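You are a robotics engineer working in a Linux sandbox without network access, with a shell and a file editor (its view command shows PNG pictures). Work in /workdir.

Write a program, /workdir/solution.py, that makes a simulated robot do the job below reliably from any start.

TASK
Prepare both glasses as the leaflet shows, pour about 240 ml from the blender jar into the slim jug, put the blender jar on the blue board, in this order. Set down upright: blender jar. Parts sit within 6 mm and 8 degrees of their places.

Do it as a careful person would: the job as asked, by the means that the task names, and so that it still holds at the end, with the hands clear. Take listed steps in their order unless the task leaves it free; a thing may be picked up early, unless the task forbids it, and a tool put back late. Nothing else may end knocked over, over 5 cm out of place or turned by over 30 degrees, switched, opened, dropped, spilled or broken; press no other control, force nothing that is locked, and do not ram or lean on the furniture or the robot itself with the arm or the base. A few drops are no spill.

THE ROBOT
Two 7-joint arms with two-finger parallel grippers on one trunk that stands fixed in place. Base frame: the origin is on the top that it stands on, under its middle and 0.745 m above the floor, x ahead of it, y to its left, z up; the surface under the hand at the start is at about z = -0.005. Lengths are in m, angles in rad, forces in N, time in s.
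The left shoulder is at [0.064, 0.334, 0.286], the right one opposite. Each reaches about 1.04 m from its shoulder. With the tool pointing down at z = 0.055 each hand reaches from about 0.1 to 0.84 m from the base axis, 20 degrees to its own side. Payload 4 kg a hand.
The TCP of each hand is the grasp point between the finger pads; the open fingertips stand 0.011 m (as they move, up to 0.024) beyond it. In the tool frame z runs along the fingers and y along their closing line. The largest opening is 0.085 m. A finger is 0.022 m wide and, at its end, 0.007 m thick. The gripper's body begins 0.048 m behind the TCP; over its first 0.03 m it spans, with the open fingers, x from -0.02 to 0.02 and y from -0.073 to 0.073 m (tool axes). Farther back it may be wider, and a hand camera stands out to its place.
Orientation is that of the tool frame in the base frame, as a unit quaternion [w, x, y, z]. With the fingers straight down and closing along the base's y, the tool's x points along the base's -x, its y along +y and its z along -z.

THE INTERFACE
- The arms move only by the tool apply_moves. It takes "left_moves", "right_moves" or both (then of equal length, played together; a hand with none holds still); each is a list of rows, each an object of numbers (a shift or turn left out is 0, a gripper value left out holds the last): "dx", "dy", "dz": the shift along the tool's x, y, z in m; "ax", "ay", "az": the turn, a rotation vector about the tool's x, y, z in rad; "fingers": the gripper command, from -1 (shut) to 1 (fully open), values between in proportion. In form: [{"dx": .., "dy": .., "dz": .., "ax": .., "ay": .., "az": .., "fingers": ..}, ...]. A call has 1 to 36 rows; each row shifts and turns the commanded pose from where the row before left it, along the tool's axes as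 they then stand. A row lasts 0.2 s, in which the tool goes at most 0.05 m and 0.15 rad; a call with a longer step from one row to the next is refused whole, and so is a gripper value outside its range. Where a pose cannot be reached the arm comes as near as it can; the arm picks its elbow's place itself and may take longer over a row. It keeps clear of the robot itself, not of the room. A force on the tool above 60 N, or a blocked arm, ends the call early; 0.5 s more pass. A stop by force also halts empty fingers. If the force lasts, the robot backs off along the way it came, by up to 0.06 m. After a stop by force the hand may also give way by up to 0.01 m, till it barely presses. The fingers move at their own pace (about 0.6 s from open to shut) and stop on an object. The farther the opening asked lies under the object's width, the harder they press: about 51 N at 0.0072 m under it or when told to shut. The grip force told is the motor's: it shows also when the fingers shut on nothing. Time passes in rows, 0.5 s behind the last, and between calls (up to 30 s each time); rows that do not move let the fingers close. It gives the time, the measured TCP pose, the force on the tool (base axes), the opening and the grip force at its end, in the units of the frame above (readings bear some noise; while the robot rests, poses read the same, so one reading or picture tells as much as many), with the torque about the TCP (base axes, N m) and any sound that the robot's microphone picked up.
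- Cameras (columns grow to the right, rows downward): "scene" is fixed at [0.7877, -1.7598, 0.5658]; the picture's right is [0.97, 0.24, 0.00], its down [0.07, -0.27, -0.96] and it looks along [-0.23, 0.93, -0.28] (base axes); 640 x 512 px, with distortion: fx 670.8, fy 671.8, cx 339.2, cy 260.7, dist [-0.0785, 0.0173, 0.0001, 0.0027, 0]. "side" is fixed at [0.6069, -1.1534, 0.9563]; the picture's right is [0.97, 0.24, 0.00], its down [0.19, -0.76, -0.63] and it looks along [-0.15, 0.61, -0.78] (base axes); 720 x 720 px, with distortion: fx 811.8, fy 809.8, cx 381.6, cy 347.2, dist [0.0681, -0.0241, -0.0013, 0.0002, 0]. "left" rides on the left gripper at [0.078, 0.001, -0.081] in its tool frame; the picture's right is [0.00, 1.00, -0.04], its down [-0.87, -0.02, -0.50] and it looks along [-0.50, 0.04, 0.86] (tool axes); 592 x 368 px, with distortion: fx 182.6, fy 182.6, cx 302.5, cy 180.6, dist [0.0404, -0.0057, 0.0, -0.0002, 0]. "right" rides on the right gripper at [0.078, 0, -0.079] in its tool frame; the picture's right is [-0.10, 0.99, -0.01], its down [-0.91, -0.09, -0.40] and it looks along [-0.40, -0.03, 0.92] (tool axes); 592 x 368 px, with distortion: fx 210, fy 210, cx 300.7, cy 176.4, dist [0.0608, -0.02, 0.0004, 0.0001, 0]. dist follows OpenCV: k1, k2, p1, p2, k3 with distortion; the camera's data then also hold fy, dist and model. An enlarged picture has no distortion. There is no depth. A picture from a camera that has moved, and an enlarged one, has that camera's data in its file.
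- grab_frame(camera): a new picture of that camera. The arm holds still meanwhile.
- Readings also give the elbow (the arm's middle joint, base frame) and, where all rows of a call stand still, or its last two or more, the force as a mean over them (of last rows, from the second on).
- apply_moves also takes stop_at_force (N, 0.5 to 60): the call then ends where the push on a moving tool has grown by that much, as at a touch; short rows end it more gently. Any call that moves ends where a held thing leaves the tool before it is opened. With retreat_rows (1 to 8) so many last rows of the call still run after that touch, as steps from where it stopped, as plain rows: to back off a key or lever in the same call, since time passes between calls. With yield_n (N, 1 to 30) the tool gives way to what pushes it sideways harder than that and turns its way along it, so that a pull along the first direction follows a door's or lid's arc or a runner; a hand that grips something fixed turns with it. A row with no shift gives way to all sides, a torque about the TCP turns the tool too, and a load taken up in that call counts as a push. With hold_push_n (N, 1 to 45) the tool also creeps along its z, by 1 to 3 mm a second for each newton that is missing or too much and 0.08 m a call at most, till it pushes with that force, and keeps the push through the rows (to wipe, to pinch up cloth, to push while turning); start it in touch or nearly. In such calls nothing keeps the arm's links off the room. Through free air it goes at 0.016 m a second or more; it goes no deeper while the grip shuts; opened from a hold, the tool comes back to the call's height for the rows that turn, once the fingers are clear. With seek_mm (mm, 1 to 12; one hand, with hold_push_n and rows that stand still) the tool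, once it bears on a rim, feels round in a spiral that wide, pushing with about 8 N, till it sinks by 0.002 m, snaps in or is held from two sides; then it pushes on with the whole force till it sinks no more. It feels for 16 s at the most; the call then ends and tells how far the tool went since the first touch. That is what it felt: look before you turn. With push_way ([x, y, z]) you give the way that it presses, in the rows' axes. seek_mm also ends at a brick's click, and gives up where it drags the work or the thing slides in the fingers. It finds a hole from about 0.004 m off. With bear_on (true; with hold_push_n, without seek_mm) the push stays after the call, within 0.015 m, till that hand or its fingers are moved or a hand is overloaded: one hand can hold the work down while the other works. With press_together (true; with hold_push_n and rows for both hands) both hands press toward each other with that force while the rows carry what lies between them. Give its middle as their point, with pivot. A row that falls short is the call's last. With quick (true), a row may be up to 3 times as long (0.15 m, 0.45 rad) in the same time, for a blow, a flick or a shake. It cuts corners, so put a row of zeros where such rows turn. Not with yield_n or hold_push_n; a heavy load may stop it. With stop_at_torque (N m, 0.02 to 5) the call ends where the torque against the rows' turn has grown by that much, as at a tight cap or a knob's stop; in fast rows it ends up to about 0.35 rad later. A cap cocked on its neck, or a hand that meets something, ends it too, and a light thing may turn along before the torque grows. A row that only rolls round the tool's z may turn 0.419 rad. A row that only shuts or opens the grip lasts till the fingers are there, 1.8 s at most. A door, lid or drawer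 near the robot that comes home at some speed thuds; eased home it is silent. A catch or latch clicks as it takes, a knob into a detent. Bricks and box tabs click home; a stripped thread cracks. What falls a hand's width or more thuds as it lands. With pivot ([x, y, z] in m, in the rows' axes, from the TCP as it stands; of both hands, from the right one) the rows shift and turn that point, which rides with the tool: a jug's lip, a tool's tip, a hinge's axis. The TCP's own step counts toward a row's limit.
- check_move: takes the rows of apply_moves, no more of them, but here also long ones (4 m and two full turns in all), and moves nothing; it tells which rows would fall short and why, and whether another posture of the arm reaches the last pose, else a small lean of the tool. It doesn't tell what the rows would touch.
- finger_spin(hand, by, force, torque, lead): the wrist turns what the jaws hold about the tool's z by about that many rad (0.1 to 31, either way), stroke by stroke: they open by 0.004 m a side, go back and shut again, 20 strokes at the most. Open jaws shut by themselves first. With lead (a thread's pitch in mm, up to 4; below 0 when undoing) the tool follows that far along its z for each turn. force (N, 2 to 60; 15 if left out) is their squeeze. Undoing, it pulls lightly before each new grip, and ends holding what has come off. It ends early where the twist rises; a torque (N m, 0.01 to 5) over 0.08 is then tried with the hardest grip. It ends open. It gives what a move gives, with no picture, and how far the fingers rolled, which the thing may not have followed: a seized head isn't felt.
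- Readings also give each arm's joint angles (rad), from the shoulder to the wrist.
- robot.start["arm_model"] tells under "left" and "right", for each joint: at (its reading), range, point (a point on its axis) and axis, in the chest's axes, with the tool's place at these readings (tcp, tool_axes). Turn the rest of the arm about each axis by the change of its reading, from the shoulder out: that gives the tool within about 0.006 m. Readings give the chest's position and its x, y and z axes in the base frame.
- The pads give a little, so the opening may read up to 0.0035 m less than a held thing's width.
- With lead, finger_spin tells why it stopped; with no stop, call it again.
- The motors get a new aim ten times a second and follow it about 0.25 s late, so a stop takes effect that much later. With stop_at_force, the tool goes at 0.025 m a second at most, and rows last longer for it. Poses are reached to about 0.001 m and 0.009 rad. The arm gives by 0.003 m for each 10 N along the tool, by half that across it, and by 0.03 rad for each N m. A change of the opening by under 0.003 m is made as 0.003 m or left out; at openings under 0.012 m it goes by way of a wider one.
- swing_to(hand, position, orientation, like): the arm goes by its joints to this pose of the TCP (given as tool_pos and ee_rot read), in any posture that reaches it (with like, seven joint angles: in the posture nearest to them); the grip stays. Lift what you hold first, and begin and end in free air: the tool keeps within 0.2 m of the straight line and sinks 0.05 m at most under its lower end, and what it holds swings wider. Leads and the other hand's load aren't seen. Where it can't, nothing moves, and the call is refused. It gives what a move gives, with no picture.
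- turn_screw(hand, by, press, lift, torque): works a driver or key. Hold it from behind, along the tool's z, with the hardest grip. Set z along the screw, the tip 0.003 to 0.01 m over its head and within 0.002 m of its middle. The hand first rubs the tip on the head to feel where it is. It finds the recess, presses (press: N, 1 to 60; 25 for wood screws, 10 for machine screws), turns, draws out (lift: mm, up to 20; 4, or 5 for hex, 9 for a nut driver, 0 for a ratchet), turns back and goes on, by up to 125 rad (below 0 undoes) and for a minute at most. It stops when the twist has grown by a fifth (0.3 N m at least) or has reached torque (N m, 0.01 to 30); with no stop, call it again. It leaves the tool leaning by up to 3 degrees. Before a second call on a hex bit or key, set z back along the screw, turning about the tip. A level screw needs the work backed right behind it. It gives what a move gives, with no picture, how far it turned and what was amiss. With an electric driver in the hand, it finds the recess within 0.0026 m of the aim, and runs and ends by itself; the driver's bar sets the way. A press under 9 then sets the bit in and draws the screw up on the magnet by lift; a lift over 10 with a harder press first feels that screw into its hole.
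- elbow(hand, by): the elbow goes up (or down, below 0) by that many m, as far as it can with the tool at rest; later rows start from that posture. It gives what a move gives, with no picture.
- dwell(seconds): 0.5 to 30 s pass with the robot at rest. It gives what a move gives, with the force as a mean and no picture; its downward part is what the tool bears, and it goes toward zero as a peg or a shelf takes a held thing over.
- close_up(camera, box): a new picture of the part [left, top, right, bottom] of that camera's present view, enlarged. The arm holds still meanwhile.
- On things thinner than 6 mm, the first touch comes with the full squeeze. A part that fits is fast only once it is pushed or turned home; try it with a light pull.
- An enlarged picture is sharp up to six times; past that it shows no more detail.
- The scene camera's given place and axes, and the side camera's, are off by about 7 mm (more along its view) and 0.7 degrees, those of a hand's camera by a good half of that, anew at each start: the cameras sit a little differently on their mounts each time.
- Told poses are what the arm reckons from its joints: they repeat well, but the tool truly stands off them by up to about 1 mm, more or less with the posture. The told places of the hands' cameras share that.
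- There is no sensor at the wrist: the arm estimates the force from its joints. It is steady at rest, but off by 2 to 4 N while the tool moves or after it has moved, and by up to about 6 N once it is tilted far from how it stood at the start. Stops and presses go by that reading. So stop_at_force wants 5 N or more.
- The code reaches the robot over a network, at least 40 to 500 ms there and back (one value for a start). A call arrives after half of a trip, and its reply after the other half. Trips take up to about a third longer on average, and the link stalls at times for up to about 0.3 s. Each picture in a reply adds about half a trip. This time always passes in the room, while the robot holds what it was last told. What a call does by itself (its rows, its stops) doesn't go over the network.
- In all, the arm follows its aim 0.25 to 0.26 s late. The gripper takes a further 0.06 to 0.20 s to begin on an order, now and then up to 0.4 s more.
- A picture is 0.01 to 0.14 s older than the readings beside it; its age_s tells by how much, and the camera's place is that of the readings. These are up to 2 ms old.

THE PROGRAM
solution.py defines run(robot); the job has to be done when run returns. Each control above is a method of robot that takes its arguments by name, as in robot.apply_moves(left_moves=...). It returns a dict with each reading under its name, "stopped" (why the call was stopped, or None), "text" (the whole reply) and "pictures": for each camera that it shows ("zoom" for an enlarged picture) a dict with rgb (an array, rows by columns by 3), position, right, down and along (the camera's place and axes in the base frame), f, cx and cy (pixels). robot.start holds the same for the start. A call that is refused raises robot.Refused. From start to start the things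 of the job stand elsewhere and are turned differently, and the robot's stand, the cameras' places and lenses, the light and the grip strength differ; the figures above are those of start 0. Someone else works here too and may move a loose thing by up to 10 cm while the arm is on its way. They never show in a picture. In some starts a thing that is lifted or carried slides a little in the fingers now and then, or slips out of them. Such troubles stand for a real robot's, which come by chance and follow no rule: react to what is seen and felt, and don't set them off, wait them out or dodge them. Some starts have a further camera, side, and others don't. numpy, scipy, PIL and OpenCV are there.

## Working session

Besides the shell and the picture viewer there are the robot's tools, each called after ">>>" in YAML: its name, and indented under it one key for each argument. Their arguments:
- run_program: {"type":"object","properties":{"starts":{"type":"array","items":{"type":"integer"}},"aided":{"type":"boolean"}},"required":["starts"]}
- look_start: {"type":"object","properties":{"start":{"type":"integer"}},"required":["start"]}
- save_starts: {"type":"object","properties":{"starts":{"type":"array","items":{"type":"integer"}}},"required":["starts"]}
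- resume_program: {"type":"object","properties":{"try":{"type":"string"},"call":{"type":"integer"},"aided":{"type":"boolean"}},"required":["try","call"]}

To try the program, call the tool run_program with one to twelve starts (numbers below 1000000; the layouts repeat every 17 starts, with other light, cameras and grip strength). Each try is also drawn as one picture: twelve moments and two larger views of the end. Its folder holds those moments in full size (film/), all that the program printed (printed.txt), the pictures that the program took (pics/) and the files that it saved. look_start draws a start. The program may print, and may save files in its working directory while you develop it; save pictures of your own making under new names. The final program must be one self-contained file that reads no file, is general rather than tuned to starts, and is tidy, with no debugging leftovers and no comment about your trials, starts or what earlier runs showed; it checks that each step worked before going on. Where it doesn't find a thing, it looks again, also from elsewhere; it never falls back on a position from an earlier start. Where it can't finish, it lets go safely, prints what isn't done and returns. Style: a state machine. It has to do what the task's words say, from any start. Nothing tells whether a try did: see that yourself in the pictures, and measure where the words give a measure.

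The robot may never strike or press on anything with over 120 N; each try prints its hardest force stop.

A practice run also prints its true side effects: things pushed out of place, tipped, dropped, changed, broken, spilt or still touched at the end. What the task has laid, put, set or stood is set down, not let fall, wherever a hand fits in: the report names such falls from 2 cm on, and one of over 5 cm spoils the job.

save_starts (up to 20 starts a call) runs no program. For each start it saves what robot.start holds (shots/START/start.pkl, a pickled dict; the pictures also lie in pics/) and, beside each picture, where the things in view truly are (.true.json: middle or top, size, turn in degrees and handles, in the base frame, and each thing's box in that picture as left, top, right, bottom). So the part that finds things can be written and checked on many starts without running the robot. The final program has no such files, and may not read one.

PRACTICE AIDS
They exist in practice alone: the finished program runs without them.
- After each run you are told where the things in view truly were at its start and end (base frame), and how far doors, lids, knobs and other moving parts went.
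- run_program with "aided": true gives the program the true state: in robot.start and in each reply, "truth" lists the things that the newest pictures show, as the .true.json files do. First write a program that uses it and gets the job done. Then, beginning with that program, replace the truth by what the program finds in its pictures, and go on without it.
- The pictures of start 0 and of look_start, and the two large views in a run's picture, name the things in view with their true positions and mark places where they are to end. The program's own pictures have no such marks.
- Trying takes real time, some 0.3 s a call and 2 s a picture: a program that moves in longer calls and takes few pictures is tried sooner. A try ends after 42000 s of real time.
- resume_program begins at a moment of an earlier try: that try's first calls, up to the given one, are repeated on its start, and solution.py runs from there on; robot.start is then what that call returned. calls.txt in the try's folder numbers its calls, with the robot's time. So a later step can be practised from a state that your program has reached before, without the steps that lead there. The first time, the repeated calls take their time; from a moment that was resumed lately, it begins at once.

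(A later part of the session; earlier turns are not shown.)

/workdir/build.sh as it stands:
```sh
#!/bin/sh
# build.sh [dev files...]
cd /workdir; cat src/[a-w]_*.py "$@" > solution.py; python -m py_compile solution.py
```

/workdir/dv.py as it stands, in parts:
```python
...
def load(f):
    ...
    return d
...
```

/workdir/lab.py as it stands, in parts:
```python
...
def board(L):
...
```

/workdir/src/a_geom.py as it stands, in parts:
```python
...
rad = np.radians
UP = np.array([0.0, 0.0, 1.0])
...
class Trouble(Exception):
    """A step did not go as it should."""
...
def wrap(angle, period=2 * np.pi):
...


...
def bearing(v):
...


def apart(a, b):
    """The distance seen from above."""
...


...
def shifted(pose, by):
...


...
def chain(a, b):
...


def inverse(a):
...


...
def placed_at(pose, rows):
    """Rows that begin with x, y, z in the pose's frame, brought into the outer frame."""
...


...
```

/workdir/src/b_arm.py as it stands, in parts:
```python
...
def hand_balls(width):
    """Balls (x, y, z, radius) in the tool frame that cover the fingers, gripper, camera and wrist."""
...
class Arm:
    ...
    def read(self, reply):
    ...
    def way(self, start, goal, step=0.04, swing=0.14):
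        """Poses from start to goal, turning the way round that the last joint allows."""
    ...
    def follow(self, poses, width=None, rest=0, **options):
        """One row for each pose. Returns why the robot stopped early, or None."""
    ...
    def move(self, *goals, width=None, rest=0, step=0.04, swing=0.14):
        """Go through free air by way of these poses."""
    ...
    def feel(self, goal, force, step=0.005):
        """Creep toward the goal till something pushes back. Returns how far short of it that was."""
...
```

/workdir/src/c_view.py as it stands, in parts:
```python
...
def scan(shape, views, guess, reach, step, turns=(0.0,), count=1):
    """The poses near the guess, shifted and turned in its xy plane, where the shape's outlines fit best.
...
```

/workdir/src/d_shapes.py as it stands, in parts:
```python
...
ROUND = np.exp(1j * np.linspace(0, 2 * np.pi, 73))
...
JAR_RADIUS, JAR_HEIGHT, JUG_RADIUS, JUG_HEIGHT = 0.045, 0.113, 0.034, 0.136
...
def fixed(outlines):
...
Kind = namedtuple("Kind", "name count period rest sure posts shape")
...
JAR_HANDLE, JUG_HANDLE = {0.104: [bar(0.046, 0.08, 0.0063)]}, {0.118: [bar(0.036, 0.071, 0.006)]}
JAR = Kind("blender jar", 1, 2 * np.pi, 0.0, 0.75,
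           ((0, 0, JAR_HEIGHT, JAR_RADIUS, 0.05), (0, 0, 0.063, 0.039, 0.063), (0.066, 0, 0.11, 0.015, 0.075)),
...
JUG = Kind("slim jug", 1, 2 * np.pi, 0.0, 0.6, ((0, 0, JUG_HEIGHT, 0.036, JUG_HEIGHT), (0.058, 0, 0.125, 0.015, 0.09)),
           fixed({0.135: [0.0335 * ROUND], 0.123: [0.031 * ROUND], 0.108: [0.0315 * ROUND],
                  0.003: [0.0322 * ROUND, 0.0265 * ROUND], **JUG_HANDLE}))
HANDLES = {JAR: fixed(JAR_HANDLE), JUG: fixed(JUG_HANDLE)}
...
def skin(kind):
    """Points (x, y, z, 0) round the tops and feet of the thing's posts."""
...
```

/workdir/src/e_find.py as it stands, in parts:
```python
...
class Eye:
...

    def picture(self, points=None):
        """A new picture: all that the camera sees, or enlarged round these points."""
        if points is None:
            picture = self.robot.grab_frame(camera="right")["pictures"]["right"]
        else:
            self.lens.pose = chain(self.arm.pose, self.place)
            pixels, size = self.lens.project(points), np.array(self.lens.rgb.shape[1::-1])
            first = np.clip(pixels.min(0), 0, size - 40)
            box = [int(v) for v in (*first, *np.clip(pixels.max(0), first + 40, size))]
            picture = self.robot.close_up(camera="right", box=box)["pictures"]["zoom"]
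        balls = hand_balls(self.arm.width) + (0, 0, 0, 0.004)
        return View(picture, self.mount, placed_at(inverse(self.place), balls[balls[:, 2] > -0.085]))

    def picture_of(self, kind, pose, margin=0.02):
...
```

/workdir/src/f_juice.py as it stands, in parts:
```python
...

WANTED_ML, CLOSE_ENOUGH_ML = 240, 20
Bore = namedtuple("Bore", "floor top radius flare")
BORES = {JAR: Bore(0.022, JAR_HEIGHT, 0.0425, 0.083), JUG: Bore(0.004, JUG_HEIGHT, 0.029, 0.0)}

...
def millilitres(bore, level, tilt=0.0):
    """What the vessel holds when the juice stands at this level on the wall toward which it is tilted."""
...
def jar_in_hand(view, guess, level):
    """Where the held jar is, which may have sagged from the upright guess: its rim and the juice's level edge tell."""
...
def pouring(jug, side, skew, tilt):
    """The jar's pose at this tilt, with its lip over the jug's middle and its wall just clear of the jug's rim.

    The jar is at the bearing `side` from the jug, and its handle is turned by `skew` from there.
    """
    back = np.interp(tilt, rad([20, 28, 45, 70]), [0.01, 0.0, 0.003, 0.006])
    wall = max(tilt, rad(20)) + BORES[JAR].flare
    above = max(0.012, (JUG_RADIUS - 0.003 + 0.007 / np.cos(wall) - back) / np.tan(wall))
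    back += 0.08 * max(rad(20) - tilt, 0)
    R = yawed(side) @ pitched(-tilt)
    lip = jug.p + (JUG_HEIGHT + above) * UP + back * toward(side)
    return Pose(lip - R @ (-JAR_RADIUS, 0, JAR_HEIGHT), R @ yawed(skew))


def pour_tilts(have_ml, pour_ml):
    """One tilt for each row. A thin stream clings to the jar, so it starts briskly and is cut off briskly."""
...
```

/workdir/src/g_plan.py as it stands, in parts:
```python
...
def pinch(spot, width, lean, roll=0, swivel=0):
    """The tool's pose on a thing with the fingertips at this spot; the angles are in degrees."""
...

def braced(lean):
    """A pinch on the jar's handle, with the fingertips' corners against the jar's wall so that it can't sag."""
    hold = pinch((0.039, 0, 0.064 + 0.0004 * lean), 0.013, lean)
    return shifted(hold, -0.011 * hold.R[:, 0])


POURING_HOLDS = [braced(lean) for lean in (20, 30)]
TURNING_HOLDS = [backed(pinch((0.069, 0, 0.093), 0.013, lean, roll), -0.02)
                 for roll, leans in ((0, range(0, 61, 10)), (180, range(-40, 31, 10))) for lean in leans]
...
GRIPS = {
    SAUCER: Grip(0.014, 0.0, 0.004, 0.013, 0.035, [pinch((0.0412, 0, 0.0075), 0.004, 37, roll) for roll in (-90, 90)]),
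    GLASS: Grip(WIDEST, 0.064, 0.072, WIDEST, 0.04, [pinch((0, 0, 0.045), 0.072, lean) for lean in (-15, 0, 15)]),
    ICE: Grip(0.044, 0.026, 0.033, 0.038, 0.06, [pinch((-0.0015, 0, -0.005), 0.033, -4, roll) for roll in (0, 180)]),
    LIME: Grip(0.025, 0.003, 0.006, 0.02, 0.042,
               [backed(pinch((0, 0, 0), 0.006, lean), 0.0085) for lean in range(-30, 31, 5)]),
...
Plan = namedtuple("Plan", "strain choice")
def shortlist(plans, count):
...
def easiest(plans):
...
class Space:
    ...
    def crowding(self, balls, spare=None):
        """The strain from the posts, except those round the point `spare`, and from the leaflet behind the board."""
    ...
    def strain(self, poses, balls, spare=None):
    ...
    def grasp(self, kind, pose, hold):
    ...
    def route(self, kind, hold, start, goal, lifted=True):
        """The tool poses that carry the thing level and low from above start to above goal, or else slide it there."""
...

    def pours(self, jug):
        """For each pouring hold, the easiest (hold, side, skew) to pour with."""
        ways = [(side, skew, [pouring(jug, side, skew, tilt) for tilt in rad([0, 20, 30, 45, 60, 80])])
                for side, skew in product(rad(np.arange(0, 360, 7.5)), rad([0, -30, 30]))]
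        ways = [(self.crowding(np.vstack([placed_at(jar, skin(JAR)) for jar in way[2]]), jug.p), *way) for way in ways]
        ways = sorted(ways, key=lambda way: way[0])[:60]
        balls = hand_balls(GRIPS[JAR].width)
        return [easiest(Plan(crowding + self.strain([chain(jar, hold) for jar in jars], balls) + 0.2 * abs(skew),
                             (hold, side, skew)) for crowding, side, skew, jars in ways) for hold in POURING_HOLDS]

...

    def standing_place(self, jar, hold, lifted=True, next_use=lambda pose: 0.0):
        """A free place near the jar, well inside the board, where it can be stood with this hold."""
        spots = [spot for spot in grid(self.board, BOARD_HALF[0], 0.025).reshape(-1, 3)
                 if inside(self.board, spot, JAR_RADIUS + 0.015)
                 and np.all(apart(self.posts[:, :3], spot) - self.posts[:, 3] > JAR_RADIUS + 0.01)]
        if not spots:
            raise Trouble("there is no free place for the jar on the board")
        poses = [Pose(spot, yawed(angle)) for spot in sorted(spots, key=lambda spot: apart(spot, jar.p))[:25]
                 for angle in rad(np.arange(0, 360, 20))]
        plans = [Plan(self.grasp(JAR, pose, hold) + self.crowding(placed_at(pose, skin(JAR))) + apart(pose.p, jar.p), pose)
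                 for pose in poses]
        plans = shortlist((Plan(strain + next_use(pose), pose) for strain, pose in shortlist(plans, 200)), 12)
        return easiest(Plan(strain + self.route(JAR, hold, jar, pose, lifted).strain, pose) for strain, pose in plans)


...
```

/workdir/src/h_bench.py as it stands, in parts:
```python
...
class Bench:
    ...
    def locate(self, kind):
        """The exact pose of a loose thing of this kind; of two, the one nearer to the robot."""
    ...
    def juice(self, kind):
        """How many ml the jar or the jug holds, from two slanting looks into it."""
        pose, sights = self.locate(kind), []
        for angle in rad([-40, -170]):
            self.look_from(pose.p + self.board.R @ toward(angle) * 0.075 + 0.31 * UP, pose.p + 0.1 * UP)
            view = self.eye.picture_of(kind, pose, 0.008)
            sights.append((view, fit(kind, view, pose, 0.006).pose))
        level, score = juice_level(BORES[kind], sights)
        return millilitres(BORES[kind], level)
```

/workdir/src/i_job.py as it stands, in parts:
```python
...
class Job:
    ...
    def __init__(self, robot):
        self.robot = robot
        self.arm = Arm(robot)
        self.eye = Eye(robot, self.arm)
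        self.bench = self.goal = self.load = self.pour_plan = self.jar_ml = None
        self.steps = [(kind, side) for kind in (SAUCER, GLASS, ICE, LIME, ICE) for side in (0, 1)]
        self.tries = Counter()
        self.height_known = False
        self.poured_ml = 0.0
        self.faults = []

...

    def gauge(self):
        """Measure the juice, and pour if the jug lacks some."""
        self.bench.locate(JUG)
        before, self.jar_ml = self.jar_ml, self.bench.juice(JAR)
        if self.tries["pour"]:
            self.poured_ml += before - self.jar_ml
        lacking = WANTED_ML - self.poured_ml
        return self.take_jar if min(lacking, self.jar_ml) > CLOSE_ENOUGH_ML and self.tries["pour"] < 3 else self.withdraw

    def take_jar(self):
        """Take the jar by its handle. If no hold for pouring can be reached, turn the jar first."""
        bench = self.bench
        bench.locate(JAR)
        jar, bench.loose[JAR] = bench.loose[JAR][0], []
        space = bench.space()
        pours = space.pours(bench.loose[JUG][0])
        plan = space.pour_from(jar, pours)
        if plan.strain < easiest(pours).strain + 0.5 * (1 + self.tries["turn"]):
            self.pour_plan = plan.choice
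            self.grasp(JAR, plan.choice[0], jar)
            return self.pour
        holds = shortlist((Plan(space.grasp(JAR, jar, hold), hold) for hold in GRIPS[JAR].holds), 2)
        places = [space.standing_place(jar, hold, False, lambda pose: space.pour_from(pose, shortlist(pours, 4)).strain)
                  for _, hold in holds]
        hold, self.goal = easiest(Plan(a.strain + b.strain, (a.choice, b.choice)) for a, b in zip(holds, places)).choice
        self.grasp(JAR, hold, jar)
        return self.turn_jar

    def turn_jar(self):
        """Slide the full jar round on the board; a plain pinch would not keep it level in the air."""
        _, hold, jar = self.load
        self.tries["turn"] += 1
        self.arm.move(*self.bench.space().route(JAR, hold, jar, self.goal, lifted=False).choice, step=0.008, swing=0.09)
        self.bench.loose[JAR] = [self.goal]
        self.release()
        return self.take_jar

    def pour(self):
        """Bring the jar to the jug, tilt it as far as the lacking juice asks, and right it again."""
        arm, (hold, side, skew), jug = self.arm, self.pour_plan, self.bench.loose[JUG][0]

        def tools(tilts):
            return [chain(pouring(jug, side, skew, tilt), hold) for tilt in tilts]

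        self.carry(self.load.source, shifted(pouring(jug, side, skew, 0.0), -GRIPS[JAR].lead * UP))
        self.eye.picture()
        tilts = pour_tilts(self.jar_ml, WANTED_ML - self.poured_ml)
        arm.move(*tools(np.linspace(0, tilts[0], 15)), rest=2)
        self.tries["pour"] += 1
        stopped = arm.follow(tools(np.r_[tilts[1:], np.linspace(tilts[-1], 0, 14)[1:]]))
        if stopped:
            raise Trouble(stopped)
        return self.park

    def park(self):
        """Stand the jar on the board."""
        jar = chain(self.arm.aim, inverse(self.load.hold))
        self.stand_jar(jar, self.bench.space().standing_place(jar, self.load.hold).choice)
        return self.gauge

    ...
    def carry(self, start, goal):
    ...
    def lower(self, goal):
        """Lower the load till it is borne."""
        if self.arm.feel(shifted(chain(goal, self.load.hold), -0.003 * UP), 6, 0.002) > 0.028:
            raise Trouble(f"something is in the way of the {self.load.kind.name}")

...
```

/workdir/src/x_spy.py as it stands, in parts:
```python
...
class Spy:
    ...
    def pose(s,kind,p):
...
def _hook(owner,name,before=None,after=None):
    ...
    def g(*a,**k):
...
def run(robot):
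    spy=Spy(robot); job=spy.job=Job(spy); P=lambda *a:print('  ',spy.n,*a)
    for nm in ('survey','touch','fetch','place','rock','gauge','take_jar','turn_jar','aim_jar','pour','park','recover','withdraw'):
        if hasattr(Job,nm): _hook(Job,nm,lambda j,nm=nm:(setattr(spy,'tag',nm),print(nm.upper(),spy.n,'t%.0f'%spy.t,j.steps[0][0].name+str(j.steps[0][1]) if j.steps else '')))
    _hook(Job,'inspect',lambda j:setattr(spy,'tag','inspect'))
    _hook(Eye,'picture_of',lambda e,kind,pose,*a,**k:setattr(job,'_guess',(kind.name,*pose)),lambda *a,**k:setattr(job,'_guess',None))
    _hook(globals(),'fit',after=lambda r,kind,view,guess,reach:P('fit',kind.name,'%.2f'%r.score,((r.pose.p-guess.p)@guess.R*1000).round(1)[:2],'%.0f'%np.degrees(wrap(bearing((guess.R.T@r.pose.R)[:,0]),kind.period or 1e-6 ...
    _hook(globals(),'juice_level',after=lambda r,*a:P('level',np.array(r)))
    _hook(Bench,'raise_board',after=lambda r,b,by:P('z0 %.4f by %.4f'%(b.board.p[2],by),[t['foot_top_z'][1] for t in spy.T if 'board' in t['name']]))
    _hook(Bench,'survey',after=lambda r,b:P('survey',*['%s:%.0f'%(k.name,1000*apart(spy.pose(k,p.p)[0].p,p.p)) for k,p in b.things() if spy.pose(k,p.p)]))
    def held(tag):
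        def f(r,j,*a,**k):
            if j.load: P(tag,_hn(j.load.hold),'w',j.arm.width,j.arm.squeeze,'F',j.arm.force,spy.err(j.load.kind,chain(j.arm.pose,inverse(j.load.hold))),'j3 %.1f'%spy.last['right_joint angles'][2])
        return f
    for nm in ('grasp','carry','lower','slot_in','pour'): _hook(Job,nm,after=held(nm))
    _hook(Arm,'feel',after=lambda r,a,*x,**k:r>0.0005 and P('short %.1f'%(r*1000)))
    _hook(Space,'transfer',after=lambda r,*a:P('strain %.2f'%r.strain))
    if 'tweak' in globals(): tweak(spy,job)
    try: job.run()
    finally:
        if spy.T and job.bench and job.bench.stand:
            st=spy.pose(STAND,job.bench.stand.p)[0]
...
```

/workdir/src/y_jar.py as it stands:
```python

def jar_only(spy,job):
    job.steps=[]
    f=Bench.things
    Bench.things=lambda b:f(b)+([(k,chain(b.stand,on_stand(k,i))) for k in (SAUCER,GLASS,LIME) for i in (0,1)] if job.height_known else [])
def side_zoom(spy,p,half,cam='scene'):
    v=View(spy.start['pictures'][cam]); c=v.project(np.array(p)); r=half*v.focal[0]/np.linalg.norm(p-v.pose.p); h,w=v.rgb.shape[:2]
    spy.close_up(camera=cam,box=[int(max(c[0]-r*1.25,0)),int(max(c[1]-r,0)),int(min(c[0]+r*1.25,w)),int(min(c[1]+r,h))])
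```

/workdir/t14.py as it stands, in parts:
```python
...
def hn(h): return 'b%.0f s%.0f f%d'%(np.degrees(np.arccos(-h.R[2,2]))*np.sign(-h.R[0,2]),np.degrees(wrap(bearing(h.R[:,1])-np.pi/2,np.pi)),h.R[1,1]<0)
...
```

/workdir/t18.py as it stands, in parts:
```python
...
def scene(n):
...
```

```bash
cd /workdir && python - <<'E'
s=open('src/f_juice.py').read()
s=s.replace("JAR_HEIGHT, 0.0425, 0.083)","JAR_HEIGHT, 0.0416, 0.083)")
s=s.replace("back += 0.08 * max(rad(20) - tilt, 0)","back += 0.19 * max(rad(20) - tilt, 0)")
s=s.replace('''    The jar is at the bearing `side` from the jug, and its handle is turned by `skew` from there.
''','''    The jar is at the bearing `side` from the jug, and its handle is turned by `skew` from there.
    Upright, it keeps so far back that the camera sees the jug.
''')
open('src/f_juice.py','w').write(s)

s=open('src/g_plan.py').read()
a=s.index('def braced'); b=s.index('TURNING_HOLDS =')
s=s[:a]+'''# On the jar's handle, with the fingertips' corners against the jar's wall, which keeps it from sagging.
POURING_HOLD = pinch((0.0485, 0, 0.0715), 0.013, 30)
'''+s[b:]
a=s.index('    def pours('); b=s.index('    def standing_place')
s=s[:a]+'''    def holding_jar(self, jars, spare=None):
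        """The strain of holding the jar in these poses."""
        return (self.crowding(np.vstack([placed_at(jar, skin(JAR)) for jar in jars]), spare)
                + self.strain([chain(jar, POURING_HOLD) for jar in jars], hand_balls(GRIPS[JAR].width)))

    def pour(self, jug):
        """The easiest side and skew to pour with, and the jar's upright pose to begin and end in."""
        def plan(side, skew):
            jars = [pouring(jug, side, skew, tilt) for tilt in rad([20, 30, 45, 60, 78])]
            return Plan(self.holding_jar(jars, jug.p) + 0.2 * abs(skew), (side, skew))

        side, skew = easiest(plan(*rad(angles)) for angles in product(range(0, 360, 8), (-30, 0, 30))).choice
        side, skew = easiest(plan(*rad(by) + (side, skew)) for by in product(range(-6, 7, 2), range(-10, 11, 5))).choice
        uprights = [pouring(jug, side + by, skew - by, 0.0) for by in rad(np.arange(-30, 31, 5))]
        return side, skew, min(uprights, key=lambda jar: self.holding_jar([jar]))

'''+s[b:]
open('src/g_plan.py','w').write(s)

s=open('src/e_find.py').read()
s=s.replace('''    def picture(self, points=None):
        """A new picture: all that the camera sees, or enlarged round these points."""''','''    def picture(self, points=None, mask_fingers=True):
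        """A new picture: all that the camera sees, or enlarged round these points."""''')
s=s.replace("balls[balls[:, 2] > -0.085]))","balls[(balls[:, 2] > -0.085) & mask_fingers]))")
open('src/e_find.py','w').write(s)

s=open('src/d_shapes.py').read()
s=s.replace('''JAR = Kind("blender''','''JUG_MOUTH = {0.135: [0.0335 * ROUND], 0.123: [0.031 * ROUND], 0.108: [0.0315 * ROUND]}
JAR = Kind("blender''').replace('''fixed({0.135: [0.0335 * ROUND], 0.123: [0.031 * ROUND], 0.108: [0.0315 * ROUND],
                  0.003: [0.0322 * ROUND, 0.0265 * ROUND], **JUG_HANDLE}))''','''fixed({0.003: [0.0322 * ROUND, 0.0265 * ROUND], **JUG_MOUTH, **JUG_HANDLE}))''')
open('src/d_shapes.py','w').write(s)

s=open('src/h_bench.py').read()
s=s.replace('''"""How many ml the jar or the jug holds, from two slanting looks into it."""''','''"""How high the juice stands in the jar or the jug, from two slanting looks into it."""''')
s=s.replace("        return millilitres(BORES[kind], level)","        return level")
open('src/h_bench.py','w').write(s)

s=open('src/i_job.py').read()
a=s.index('    def gauge'); b=s.index('    def turn_jar')
s=s[:a]+'''    def gauge(self):
        """Measure the juice, and pour if the jug lacks some."""
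        self.jar_level = self.bench.juice(JAR)
        if self.tries["pour"]:
            self.poured_ml = millilitres(BORES[JUG], self.bench.juice(JUG))
        lacking = min(WANTED_ML - self.poured_ml, millilitres(BORES[JAR], self.jar_level))
        return self.take_jar if lacking > CLOSE_ENOUGH_ML and self.tries["pour"] < 3 else self.withdraw

    def take_jar(self):
        """Take the jar by its handle. If the hold for pouring can't be reached, turn the jar first."""
        bench = self.bench
        jug, jar = bench.locate(JUG), bench.locate(JAR)
        bench.loose[JAR] = []
        space = bench.space()
        if space.grasp(JAR, jar, POURING_HOLD) < 0.3 * (1 + self.tries["turn"]):
            self.pour_plan = space.pour(jug)
            self.grasp(JAR, POURING_HOLD, jar)
            return self.aim_jar
        holds = shortlist((Plan(space.grasp(JAR, jar, hold), hold) for hold in TURNING_HOLDS), 3)
        places = [space.standing_place(jar, hold, False, lambda pose: 2 * space.grasp(JAR, pose, POURING_HOLD))
                  for _, hold in holds]
        hold, self.goal = easiest(Plan(a.strain + b.strain, (a.choice, b.choice)) for a, b in zip(holds, places)).choice
        self.grasp(JAR, hold, jar)
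        return self.turn_jar

'''+s[b:]
a=s.index('    def pour('); b=s.index('    def park')
s=s[:a]+'''    def aim_jar(self):
        """Carry the jar to the jug, and see how it now sits in the fingers and whether the jug is still there."""
        upright, jug = self.pour_plan[2], self.bench.loose[JUG][0]
        self.carry(self.load.source, shifted(upright, -GRIPS[JAR].lead * UP))
        view = self.eye.picture(mask_fingers=False)
        jar, mouth = jar_in_hand(view, upright, self.jar_level), scan(fixed(JUG_MOUTH), [view], jug, 0.012, 0.001)[0]
        if jar.score < 0.9:
            raise Trouble("the jar does not sit in the fingers as it should")
        self.load = self.load._replace(hold=chain(inverse(jar.pose), self.arm.pose))
        if mouth.score < 0.3 or apart(mouth.pose.p, jug.p) > 0.007:
            raise Trouble("the jug is not where it was")
        return self.pour

    def pour(self):
        """Tilt the jar over the jug as far as the lacking juice asks, and right it again."""
        (side, skew, upright), jug = self.pour_plan, self.bench.loose[JUG][0]

        def tools(tilts):
            return [chain(pouring(jug, side, skew, tilt), self.load.hold) for tilt in tilts]

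        tilts = pour_tilts(millilitres(BORES[JAR], self.jar_level), WANTED_ML - self.poured_ml)
        self.arm.move(*tools(np.linspace(min(rad(18), tilts[0]), tilts[0], 6)), step=0.008, swing=0.04)
        self.tries["pour"] += 1
        stopped = self.arm.follow(tools(tilts[1:]), rest=4)
        self.arm.move(*tools(np.linspace(tilts[-1], rad(18), 8)), chain(upright, self.load.hold), step=0.015, swing=0.1)
        return self.park

'''+s[b:]
s=s.replace("self.jar_ml = None","self.jar_level = None")
s=s.replace('''        """Lower the load till it is borne."""
        if self.arm.feel(shifted(chain(goal, self.load.hold), -0.003 * UP), 6, 0.002) > 0.028:''','''        """Lower the load till it is borne; the jar so firmly that it stands flat."""
        force = 16 if self.load.kind is JAR else 6
        if self.arm.feel(shifted(chain(goal, self.load.hold), -0.003 * UP), force, 0.002) > 0.028:''')
open('src/i_job.py','w').write(s)

s=open('src/x_spy.py').read()
s=s.replace("    _hook(globals(),'juice_level',after=lambda r,*a:P('level',np.array(r)))","""    _hook(globals(),'juice_level',after=lambda r,b,*a:P('level',np.array(r),'%.0f ml'%millilitres(b,r[0])))
    _hook(globals(),'jar_in_hand',after=lambda r,v,g,l:P('inhand %.2f sag %.1f'%(r.score,np.degrees(np.arcsin(r.pose.R[2,0]))),((r.pose.p-g.p)@g.R*1000).round(1),[(t['tilt'],((t['centre']-r.pose.p-r.pose.R@[0.0205,0,0.057])@g.R*1000).round(1)) for t in spy.T if 'blender' in t['name']]))
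    _hook(globals(),'scan',after=lambda r,sh,v,g,*a:sh(UP) is JUG_MOUTH and P('mouth %.2f'%r[0].score,((r[0].pose.p-g.p)*1000).round(1)))
    _hook(globals(),'pour_tilts',after=lambda r,*a:P('tilts',np.round(a),np.degrees(r).round(1)))
    _hook(Space,'pour',after=lambda r,s,j:P('side %.0f skew %.0f upright strain %.2f'%(np.degrees(wrap(r[0]-bearing(s.board.R[:,0]))),np.degrees(r[1]),s.holding_jar([r[2]]))))""")
open('src/x_spy.py','w').write(s)
E
cat > t20.py <<'E'
import sys; sys.argv.append('z')
exec(open('t18.py').read())
h=POURING_HOLD
for n in range(17):
    sp,B,jar,jug=scene(n); by=bearing(B.R[:,0]); D=lambda a:round(np.degrees(wrap(a-by))); t0=time.time()
    side,sk,up=sp.pour(jug); t1=time.time(); g=lambda c:min(int(-6*np.log(c)),99)
    W=[chain(p,inverse(h)) for p in sp.arm.way(chain(up,h),chain(pouring(jug,side,sk,rad(18)),h),0.015)]
    print(n,D(side),round(np.degrees(sk)),'up',D(bearing(up.p-jug.p)),'%.2f'%sp.holding_jar([up]),'way',min(g(sp.crowding(placed_at(j,skin(JAR)),jug.p)) for j in W),'pour',min(g(sp.crowding(placed_at(pouring(jug,side,sk,rad(t)),skin(JAR)),jug.p)) for t in range(18,70,4)),'%.1fs'%(t1-t0),'| handle',D(bearing(jar.R[:,0])),'grasp %.2f'%min(99,sp.grasp(JAR,jar,h)),end=' ')
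    if sp.grasp(JAR,jar,h)>0.3:
        holds=shortlist((Plan(sp.grasp(JAR,jar,k),k) for k in TURNING_HOLDS),3); pl=[sp.standing_place(jar,k,False,lambda p:2*sp.grasp(JAR,p,h)) for _,k in holds]
        p=easiest(Plan(a.strain+b.strain,(a.choice,b.choice)) for a,b in zip(holds,pl)); k,q=p.choice
        print('turn %.2f'%p.strain,hn(k),'slide %.2f'%sp.route(JAR,k,jar,q,False).strain,D(bearing(q.R[:,0])),((q.p-jar.p)@B.R*1000)[:2].round(),'then %.2f'%sp.grasp(JAR,q,h),'%.1fs'%(time.time()-t1),end=' '); jar=q
    u=shifted(up,-0.04*UP); pk=sp.standing_place(u,h)
    print('route %.2f park %.2f'%(sp.route(JAR,h,jar,u).strain,pk.strain),((pk.choice.p-B.p)@B.R*1000)[:2].round())
E
python t20.py
```

```text
0 -34 -20 up -64 17.04 way -7 pour 20 0.2s | handle -142 grasp 0.42 turn 0.19 b10 s0 f0 slide 0.05 -114 [ -2. -42.] then 0.02 0.8s route 17.76 park 17.36 [200.   0.]
1 -28 -20 up -58 19.31 way -8 pour 17 0.2s | handle 130 grasp 0.49 turn 0.36 b10 s0 f0 slide 0.14 -112 [19. -2.] then 0.02 0.7s route 20.66 park 19.63 [225.   0.]
2 -36 -10 up -66 7.08 way -11 pour 21 0.2s | handle -103 grasp 0.01 route 7.94 park 7.34 [200. -25.]
3 -31 -10 up -61 17.31 way -10 pour 23 0.2s | handle -127 grasp 0.12 route 17.58 park 17.64 [200.   0.]
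4 -41 -20 up -66 1.65 way 2 pour 28 0.2s | handle 135 grasp 0.60 turn 0.57 b10 s0 f0 slide 0.23 -113 [ -8. -29.] then 0.01 0.7s route 1.67 park 1.74 [175.  50.]
5 -34 -10 up -64 8.58 way -6 pour 25 0.2s | handle -70 grasp 10.35 turn 0.97 b-10 s0 f1 slide 0.30 -92 [-21. -48.] then 0.01 0.8s route 9.36 park 8.90 [200.   0.]
6 155 40 up 170 0.26 way 18 pour 18 0.2s | handle 103 grasp 73.95 turn 0.48 b-20 s0 f1 slide 0.18 -93 [-17. -73.] then 0.01 0.7s route 0.39 park 0.56 [-200.  100.]
7 -28 -25 up -58 27.97 way -11 pour 19 0.2s | handle -128 grasp 0.09 route 28.27 park 28.19 [175. -75.]
8 -27 -10 up -57 31.66 way -9 pour 20 0.2s | handle 1 grasp 99.00 turn 0.32 b-20 s0 f1 slide 0.07 -91 [  -9. -109.] then 0.02 0.7s route 31.88 park 31.99 [200.  25.]
9 -40 -20 up -65 7.37 way -6 pour 21 0.2s | handle -47 grasp 99.00 turn 1.43 b-20 s0 f1 slide 0.36 -92 [   9. -135.] then 0.06 0.7s route 7.58 park 7.69 [200.  25.]
10 156 40 up 171 0.44 way 11 pour 11 0.2s | handle 28 grasp 99.00 turn 0.56 b-20 s0 f1 slide 0.13 -90 [  -1. -125.] then 0.08 0.7s route 0.56 park 0.70 [-175.   75.]
11 -31 -20 up -61 12.41 way -6 pour 23 0.2s | handle -26 grasp 99.00 turn 0.41 b-20 s0 f1 slide 0.14 -95 [   5. -150.] then 0.01 0.7s route 12.63 park 12.67 [225.  25.]
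12 -39 -20 up -49 1.32 way 14 pour 26 0.2s | handle -60 grasp 54.42 turn 0.56 b-30 s0 f1 slide 0.12 -91 [ -10. -118.] then 0.02 0.7s route 1.33 park 1.39 [175.  75.]
13 155 40 up 170 0.35 way 15 pour 14 0.2s | handle 32 grasp 99.00 turn 0.22 b-20 s0 f1 slide 0.08 -87 [  7. -35.] then 0.01 0.7s route 0.47 park 0.77 [-225.  125.]
14 159 40 up 169 0.43 way 15 pour 15 0.2s | handle -81 grasp 0.06 route 0.55 park 0.71 [-150.  100.]
15 -41 -20 up -66 6.72 way -7 pour 20 0.2s | handle 86 grasp 99.00 turn 2.04 b-30 s0 f1 slide 0.26 -75 [-34. -26.] then 0.64 0.7s route 7.66 park 6.83 [200.  -0.]
16 -36 -20 up -61 15.96 way -5 pour 26 0.2s | handle -63 grasp 89.73 turn 2.02 b-30 s0 f1 slide 0.50 106 [  -7. -126.] then 0.18 0.7s route 16.08 park 16.23 [200.  25.]
```

```bash
cd /workdir && python - <<'E'
s=open('src/g_plan.py').read()
a=s.index('        uprights = ['); b=s.index('    def standing_place')
s=s[:a]+'''        ways = [Plan(0.15 * (abs(orbit) + abs(twist)), [pouring(jug, side + part * orbit, skew + part * twist, (1 - part) * READY_TILT)
                                                        for part in np.linspace(1, 0, 7)])
                for orbit, twist in rad(list(product(range(-20, 21, 10), range(-50, 51, 10)))) if abs(skew + twist) < 1]
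        return side, skew, min(ways, key=lambda way: way.strain + self.holding_jar(way.choice, jug.p)).choice

'''+s[b:]
s=s.replace('''"""The easiest side and skew to pour with, and the jar's upright pose to begin and end in."""''','''"""The easiest side and skew to pour with, and the jar's poses from upright to ready."""''')
open('src/g_plan.py','w').write(s)
s=open('src/f_juice.py').read()
s=s.replace("WANTED_ML, CLOSE_ENOUGH_ML = 240, 20\n","WANTED_ML, CLOSE_ENOUGH_ML = 240, 20\nREADY_TILT = rad(16)\n")
s=s.replace('''    back = np.interp(tilt, rad([20, 28, 45, 70]), [0.01, 0.0, 0.003, 0.006])
    wall = max(tilt, rad(20)) + BORES[JAR].flare
    above = max(0.012, (JUG_RADIUS - 0.003 + 0.007 / np.cos(wall) - back) / np.tan(wall))
    back += 0.19 * max(rad(20) - tilt, 0)
''','''    back = np.interp(tilt, rad([0, 16, 20, 28, 45, 70]), [0.075, 0.017, 0.01, 0.0, 0.003, 0.006])
    wall = tilt + BORES[JAR].flare
    above = max(0.012 if tilt > rad(20) else 0.062, (JUG_RADIUS - 0.003 + 0.007 / np.cos(wall) - back) / np.tan(wall))
''')
open('src/f_juice.py','w').write(s)
s=open('src/i_job.py').read()
s=s.replace("upright, jug = self.pour_plan[2], self","upright, jug = self.pour_plan[2][0], self")
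s=s.replace("(side, skew, upright), jug","(side, skew, approach), jug")
s=s.replace('''        self.arm.move(*tools(np.linspace(min(rad(18), tilts[0]), tilts[0], 6)), step=0.008, swing=0.04)
''','''        approach = [chain(jar, self.load.hold) for jar in approach]
        self.arm.move(*approach, *tools(np.linspace(READY_TILT, tilts[0], 5)[1:]), step=0.01, swing=0.07)
''')
s=s.replace("np.linspace(tilts[-1], rad(18), 8)), chain(upright, self.load.hold), step=0.015, swing=0.1)","np.linspace(tilts[-1], READY_TILT, 9)[1:-1]), *approach[::-1], step=0.025)")
open('src/i_job.py','w').write(s)
s=open('src/x_spy.py').read()
s=s.replace("s.holding_jar([r[2]])","s.holding_jar(r[2],j.p)")
open('src/x_spy.py','w').write(s)
s=open('t20.py').read()
s=s.replace("side,sk,up=sp.pour(jug);","side,sk,W=sp.pour(jug); up=W[0];").replace("    W=[chain(p,inverse(h)) for p in sp.arm.way(chain(up,h),chain(pouring(jug,side,sk,rad(18)),h),0.015)]\n","").replace("D(bearing(up.p-jug.p)),","D(bearing(up.p-jug.p)),D(bearing(up.R[:,0])),")
open('t20.py','w').write(s)
E
python t20.py
```

```text
0 -34 -20 up -34 -84 0.07 way 20 pour 20 0.2s | handle -142 grasp 0.42 turn 0.19 b10 s0 f0 slide 0.05 -114 [ -2. -42.] then 0.02 0.8s route 0.08 park 0.13 [200.  75.]
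1 -28 -20 up -28 -78 0.08 way 17 pour 17 0.2s | handle 130 grasp 0.49 turn 0.36 b10 s0 f0 slide 0.14 -112 [19. -2.] then 0.02 0.8s route 0.10 park 0.15 [200.  75.]
2 -36 -10 up -36 -76 0.08 way 20 pour 21 0.2s | handle -103 grasp 0.01 route 0.10 park 0.15 [200.  75.]
3 -31 -10 up -31 -71 0.10 way 24 pour 24 0.3s | handle -127 grasp 0.12 route 0.12 park 0.17 [200. 100.]
4 -41 -20 up -51 -81 0.06 way 24 pour 28 0.2s | handle 135 grasp 0.60 turn 0.57 b10 s0 f0 slide 0.23 -113 [ -8. -29.] then 0.01 0.8s route 0.07 park 0.12 [175.  50.]
5 -34 -10 up -34 -74 0.06 way 25 pour 25 0.3s | handle -70 grasp 10.35 turn 0.97 b-10 s0 f1 slide 0.30 -92 [-21. -48.] then 0.01 0.8s route 0.07 park 0.11 [200.  75.]
6 155 40 up 165 -175 0.17 way 15 pour 18 0.2s | handle 103 grasp 73.95 turn 0.48 b-20 s0 f1 slide 0.18 -93 [-17. -73.] then 0.01 0.7s route 0.33 park 0.46 [-200.  100.]
7 -28 -25 up -28 -83 0.18 way 19 pour 19 0.2s | handle -128 grasp 0.09 route 0.22 park 0.28 [225.  50.]
8 -27 -10 up -27 -77 0.07 way 20 pour 20 0.2s | handle 1 grasp 99.00 turn 0.32 b-20 s0 f1 slide 0.07 -91 [  -9. -109.] then 0.02 0.7s route 0.08 park 0.13 [200. 100.]
9 -40 -20 up -40 -90 0.04 way 21 pour 21 0.2s | handle -47 grasp 99.00 turn 1.43 b-20 s0 f1 slide 0.36 -92 [   9. -135.] then 0.06 0.7s route 0.08 park 0.12 [200.  50.]
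10 156 40 up 176 176 0.12 way 11 pour 11 0.2s | handle 28 grasp 99.00 turn 0.56 b-20 s0 f1 slide 0.13 -90 [  -1. -125.] then 0.08 0.7s route 0.28 park 0.37 [-175.   75.]
11 -31 -20 up -31 -81 0.05 way 23 pour 23 0.2s | handle -26 grasp 99.00 turn 0.41 b-20 s0 f1 slide 0.14 -95 [   5. -150.] then 0.01 0.7s route 0.06 park 0.09 [200.  75.]
12 -39 -20 up -39 -79 0.04 way 27 pour 26 0.2s | handle -60 grasp 54.42 turn 0.56 b-30 s0 f1 slide 0.12 -91 [ -10. -118.] then 0.02 0.7s route 0.05 park 0.09 [175. 100.]
13 155 40 up 175 175 0.13 way 15 pour 14 0.2s | handle 32 grasp 99.00 turn 0.22 b-20 s0 f1 slide 0.08 -87 [  7. -35.] then 0.01 0.7s route 0.30 park 0.56 [-225.  125.]
14 159 40 up 169 179 0.17 way 13 pour 15 0.2s | handle -81 grasp 0.06 route 0.33 park 0.45 [-150.  100.]
15 -41 -20 up -41 -91 0.03 way 20 pour 20 0.2s | handle 86 grasp 99.00 turn 2.04 b-30 s0 f1 slide 0.26 -75 [-34. -26.] then 0.64 0.7s route 0.44 park 0.09 [200.  50.]
16 -36 -20 up -36 -86 0.05 way 26 pour 26 0.2s | handle -63 grasp 89.73 turn 2.02 b-30 s0 f1 slide 0.50 106 [  -7. -126.] then 0.18 0.7s route 0.26 park 0.12 [200. 100.]
```

```bash
cd /workdir && cat > src/y_pour.py <<'E'

def tweak(spy,job):
    jar_only(spy,job)
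    globals()['CLOSE_ENOUGH_ML']=70
    def after(r,j):
        side_zoom(spy,j.bench.loose[JUG][0].p+0.06*UP,0.16); j.eye.picture()
    _hook(Job,'pour',after=after)
    _hook(Job,'withdraw',after=lambda r,j:(side_zoom(spy,j.bench.loose[JUG][0].p+0.07*UP,0.085),j.eye.picture_of(JUG,j.bench.loose[JUG][0],0.08)))
E
./build.sh src/x_spy.py src/y_jar.py src/y_pour.py
```

```text
(no output)
```

>>> run_program:
  starts: [22]
  aided: true

```text
start 22: the program crashed; ended at 1824 s after 665 calls; force stops 0; side effects: none; picture: runs/022_start22/film.png
truly, at the start (base frame, m): teak glass stand middle [0.465, -0.546, 0.014], turned -48.0 degrees; steel glass saucer middle [0.294, -0.595, 0.015], turned -19.0 degrees; juice glass middle [0.381, -0.36, 0.046], turned 39.0 degrees; big ice cube middle [0.39, -0.742, 0.025], turned -125.0 degrees; lime wheel middle [0.245, -0.355, 0.041], turned -138.0 degrees; steel glass saucer middle [0.234, -0.466, 0.015], turned 167.0 degrees; juice glass middle [0.562, -0.763, 0.046], turned -142.0 degrees; big ice cube middle [0.43, -0.692, 0.025], turned -27.0 degrees; lime wheel middle [0.286, -0.317, 0.041], turned -138.0 degrees; blender jar middle [0.681, -0.66, 0.063], turned -118.0 degrees; slim jug middle [0.594, -0.513, 0.074], turned -179.0 degrees; blue board middle [0.451, -0.56, 0.0], turned -48.0 degrees; basket middle [0.44, 0.071, 0.009], turned 132.0 degrees; napkin middle [0.283, -0.071, 0.009], its own corners [[0.299, -0.124, -0.005], [0.208, -0.08, 0.018], [0.227, -0.081, 0.008], [0.376, -0.075, -0.005]], 29% lying open; small steel cup middle [0.266, -0.336, 0.026], turned -48.0 degrees
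truly, at the end (base frame, m): teak glass stand middle [0.465, -0.546, 0.014], turned -48.0 degrees; steel glass saucer middle [0.294, -0.595, 0.015], turned -19.0 degrees; juice glass middle [0.381, -0.36, 0.046], turned 39.0 degrees; big ice cube middle [0.39, -0.742, 0.025], turned -125.0 degrees; lime wheel middle [0.245, -0.355, 0.041], turned -138.0 degrees; steel glass saucer middle [0.234, -0.466, 0.015], turned 167.0 degrees; juice glass middle [0.562, -0.763, 0.046], turned -142.0 degrees; big ice cube middle [0.43, -0.692, 0.025], turned -27.0 degrees; lime wheel middle [0.286, -0.317, 0.041], turned -138.0 degrees; blender jar middle [0.641, -0.655, 0.063], turned -140.0 degrees; slim jug middle [0.594, -0.513, 0.074], turned -179.0 degrees; blue board middle [0.451, -0.56, 0.0], turned -48.0 degrees; oval ice dish middle [0.411, -0.723, 0.012], turned 60.0 degrees; small steel cup middle [0.266, -0.336, 0.026], turned -48.0 degrees; juice leaflet middle [0.669, -0.331, 0.127], turned -46.0 degrees; basket middle [0.44, 0.071, 0.009], turned 132.0 degrees
truly, parts that move: yellow sweet box inner wall turns from 90 (shut) to 0 (open) degrees: 0 at the start, 0 to 0 on the way, 0 at the end; yellow sweet box right front ear turns from 90 (shut) to 0 (open) degrees: -0 at the start, -0 to -0 on the way, -0 at the end
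                                                                                                                                                                                                                                                                                                                                                                                                                                                                                                                                                                                                                                                                                                                                                                                                                                                                                                                                                                                                                                                                                                                                                                                                                                                                                                                                                                                                                                                                                                                                                                                                                                                                                                                                                                         
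Traceback (most recent call last):
  File "solution.py", line 1307, in run
    try: job.run()
         ~~~~~~~^^
  File "solution.py", line 953, in run
    state = state()
  File "solution.py", line 1280, in g
    if after: after(r,*a,**k)
              ~~~~~^^^^^^^^^^
  File "solution.py", line 1328, in <lambda>
    _hook(Job,'withdraw',after=lambda r,j:(side_zoom(spy,j.bench.loose[JUG][0].p+0.07*UP,0.085),j.eye.picture_of(JUG,j.bench.loose[JUG][0],0.08)))
                                                         ~~~~~~~~~~~~~~~~~~^^^
IndexError: list index out of range
```

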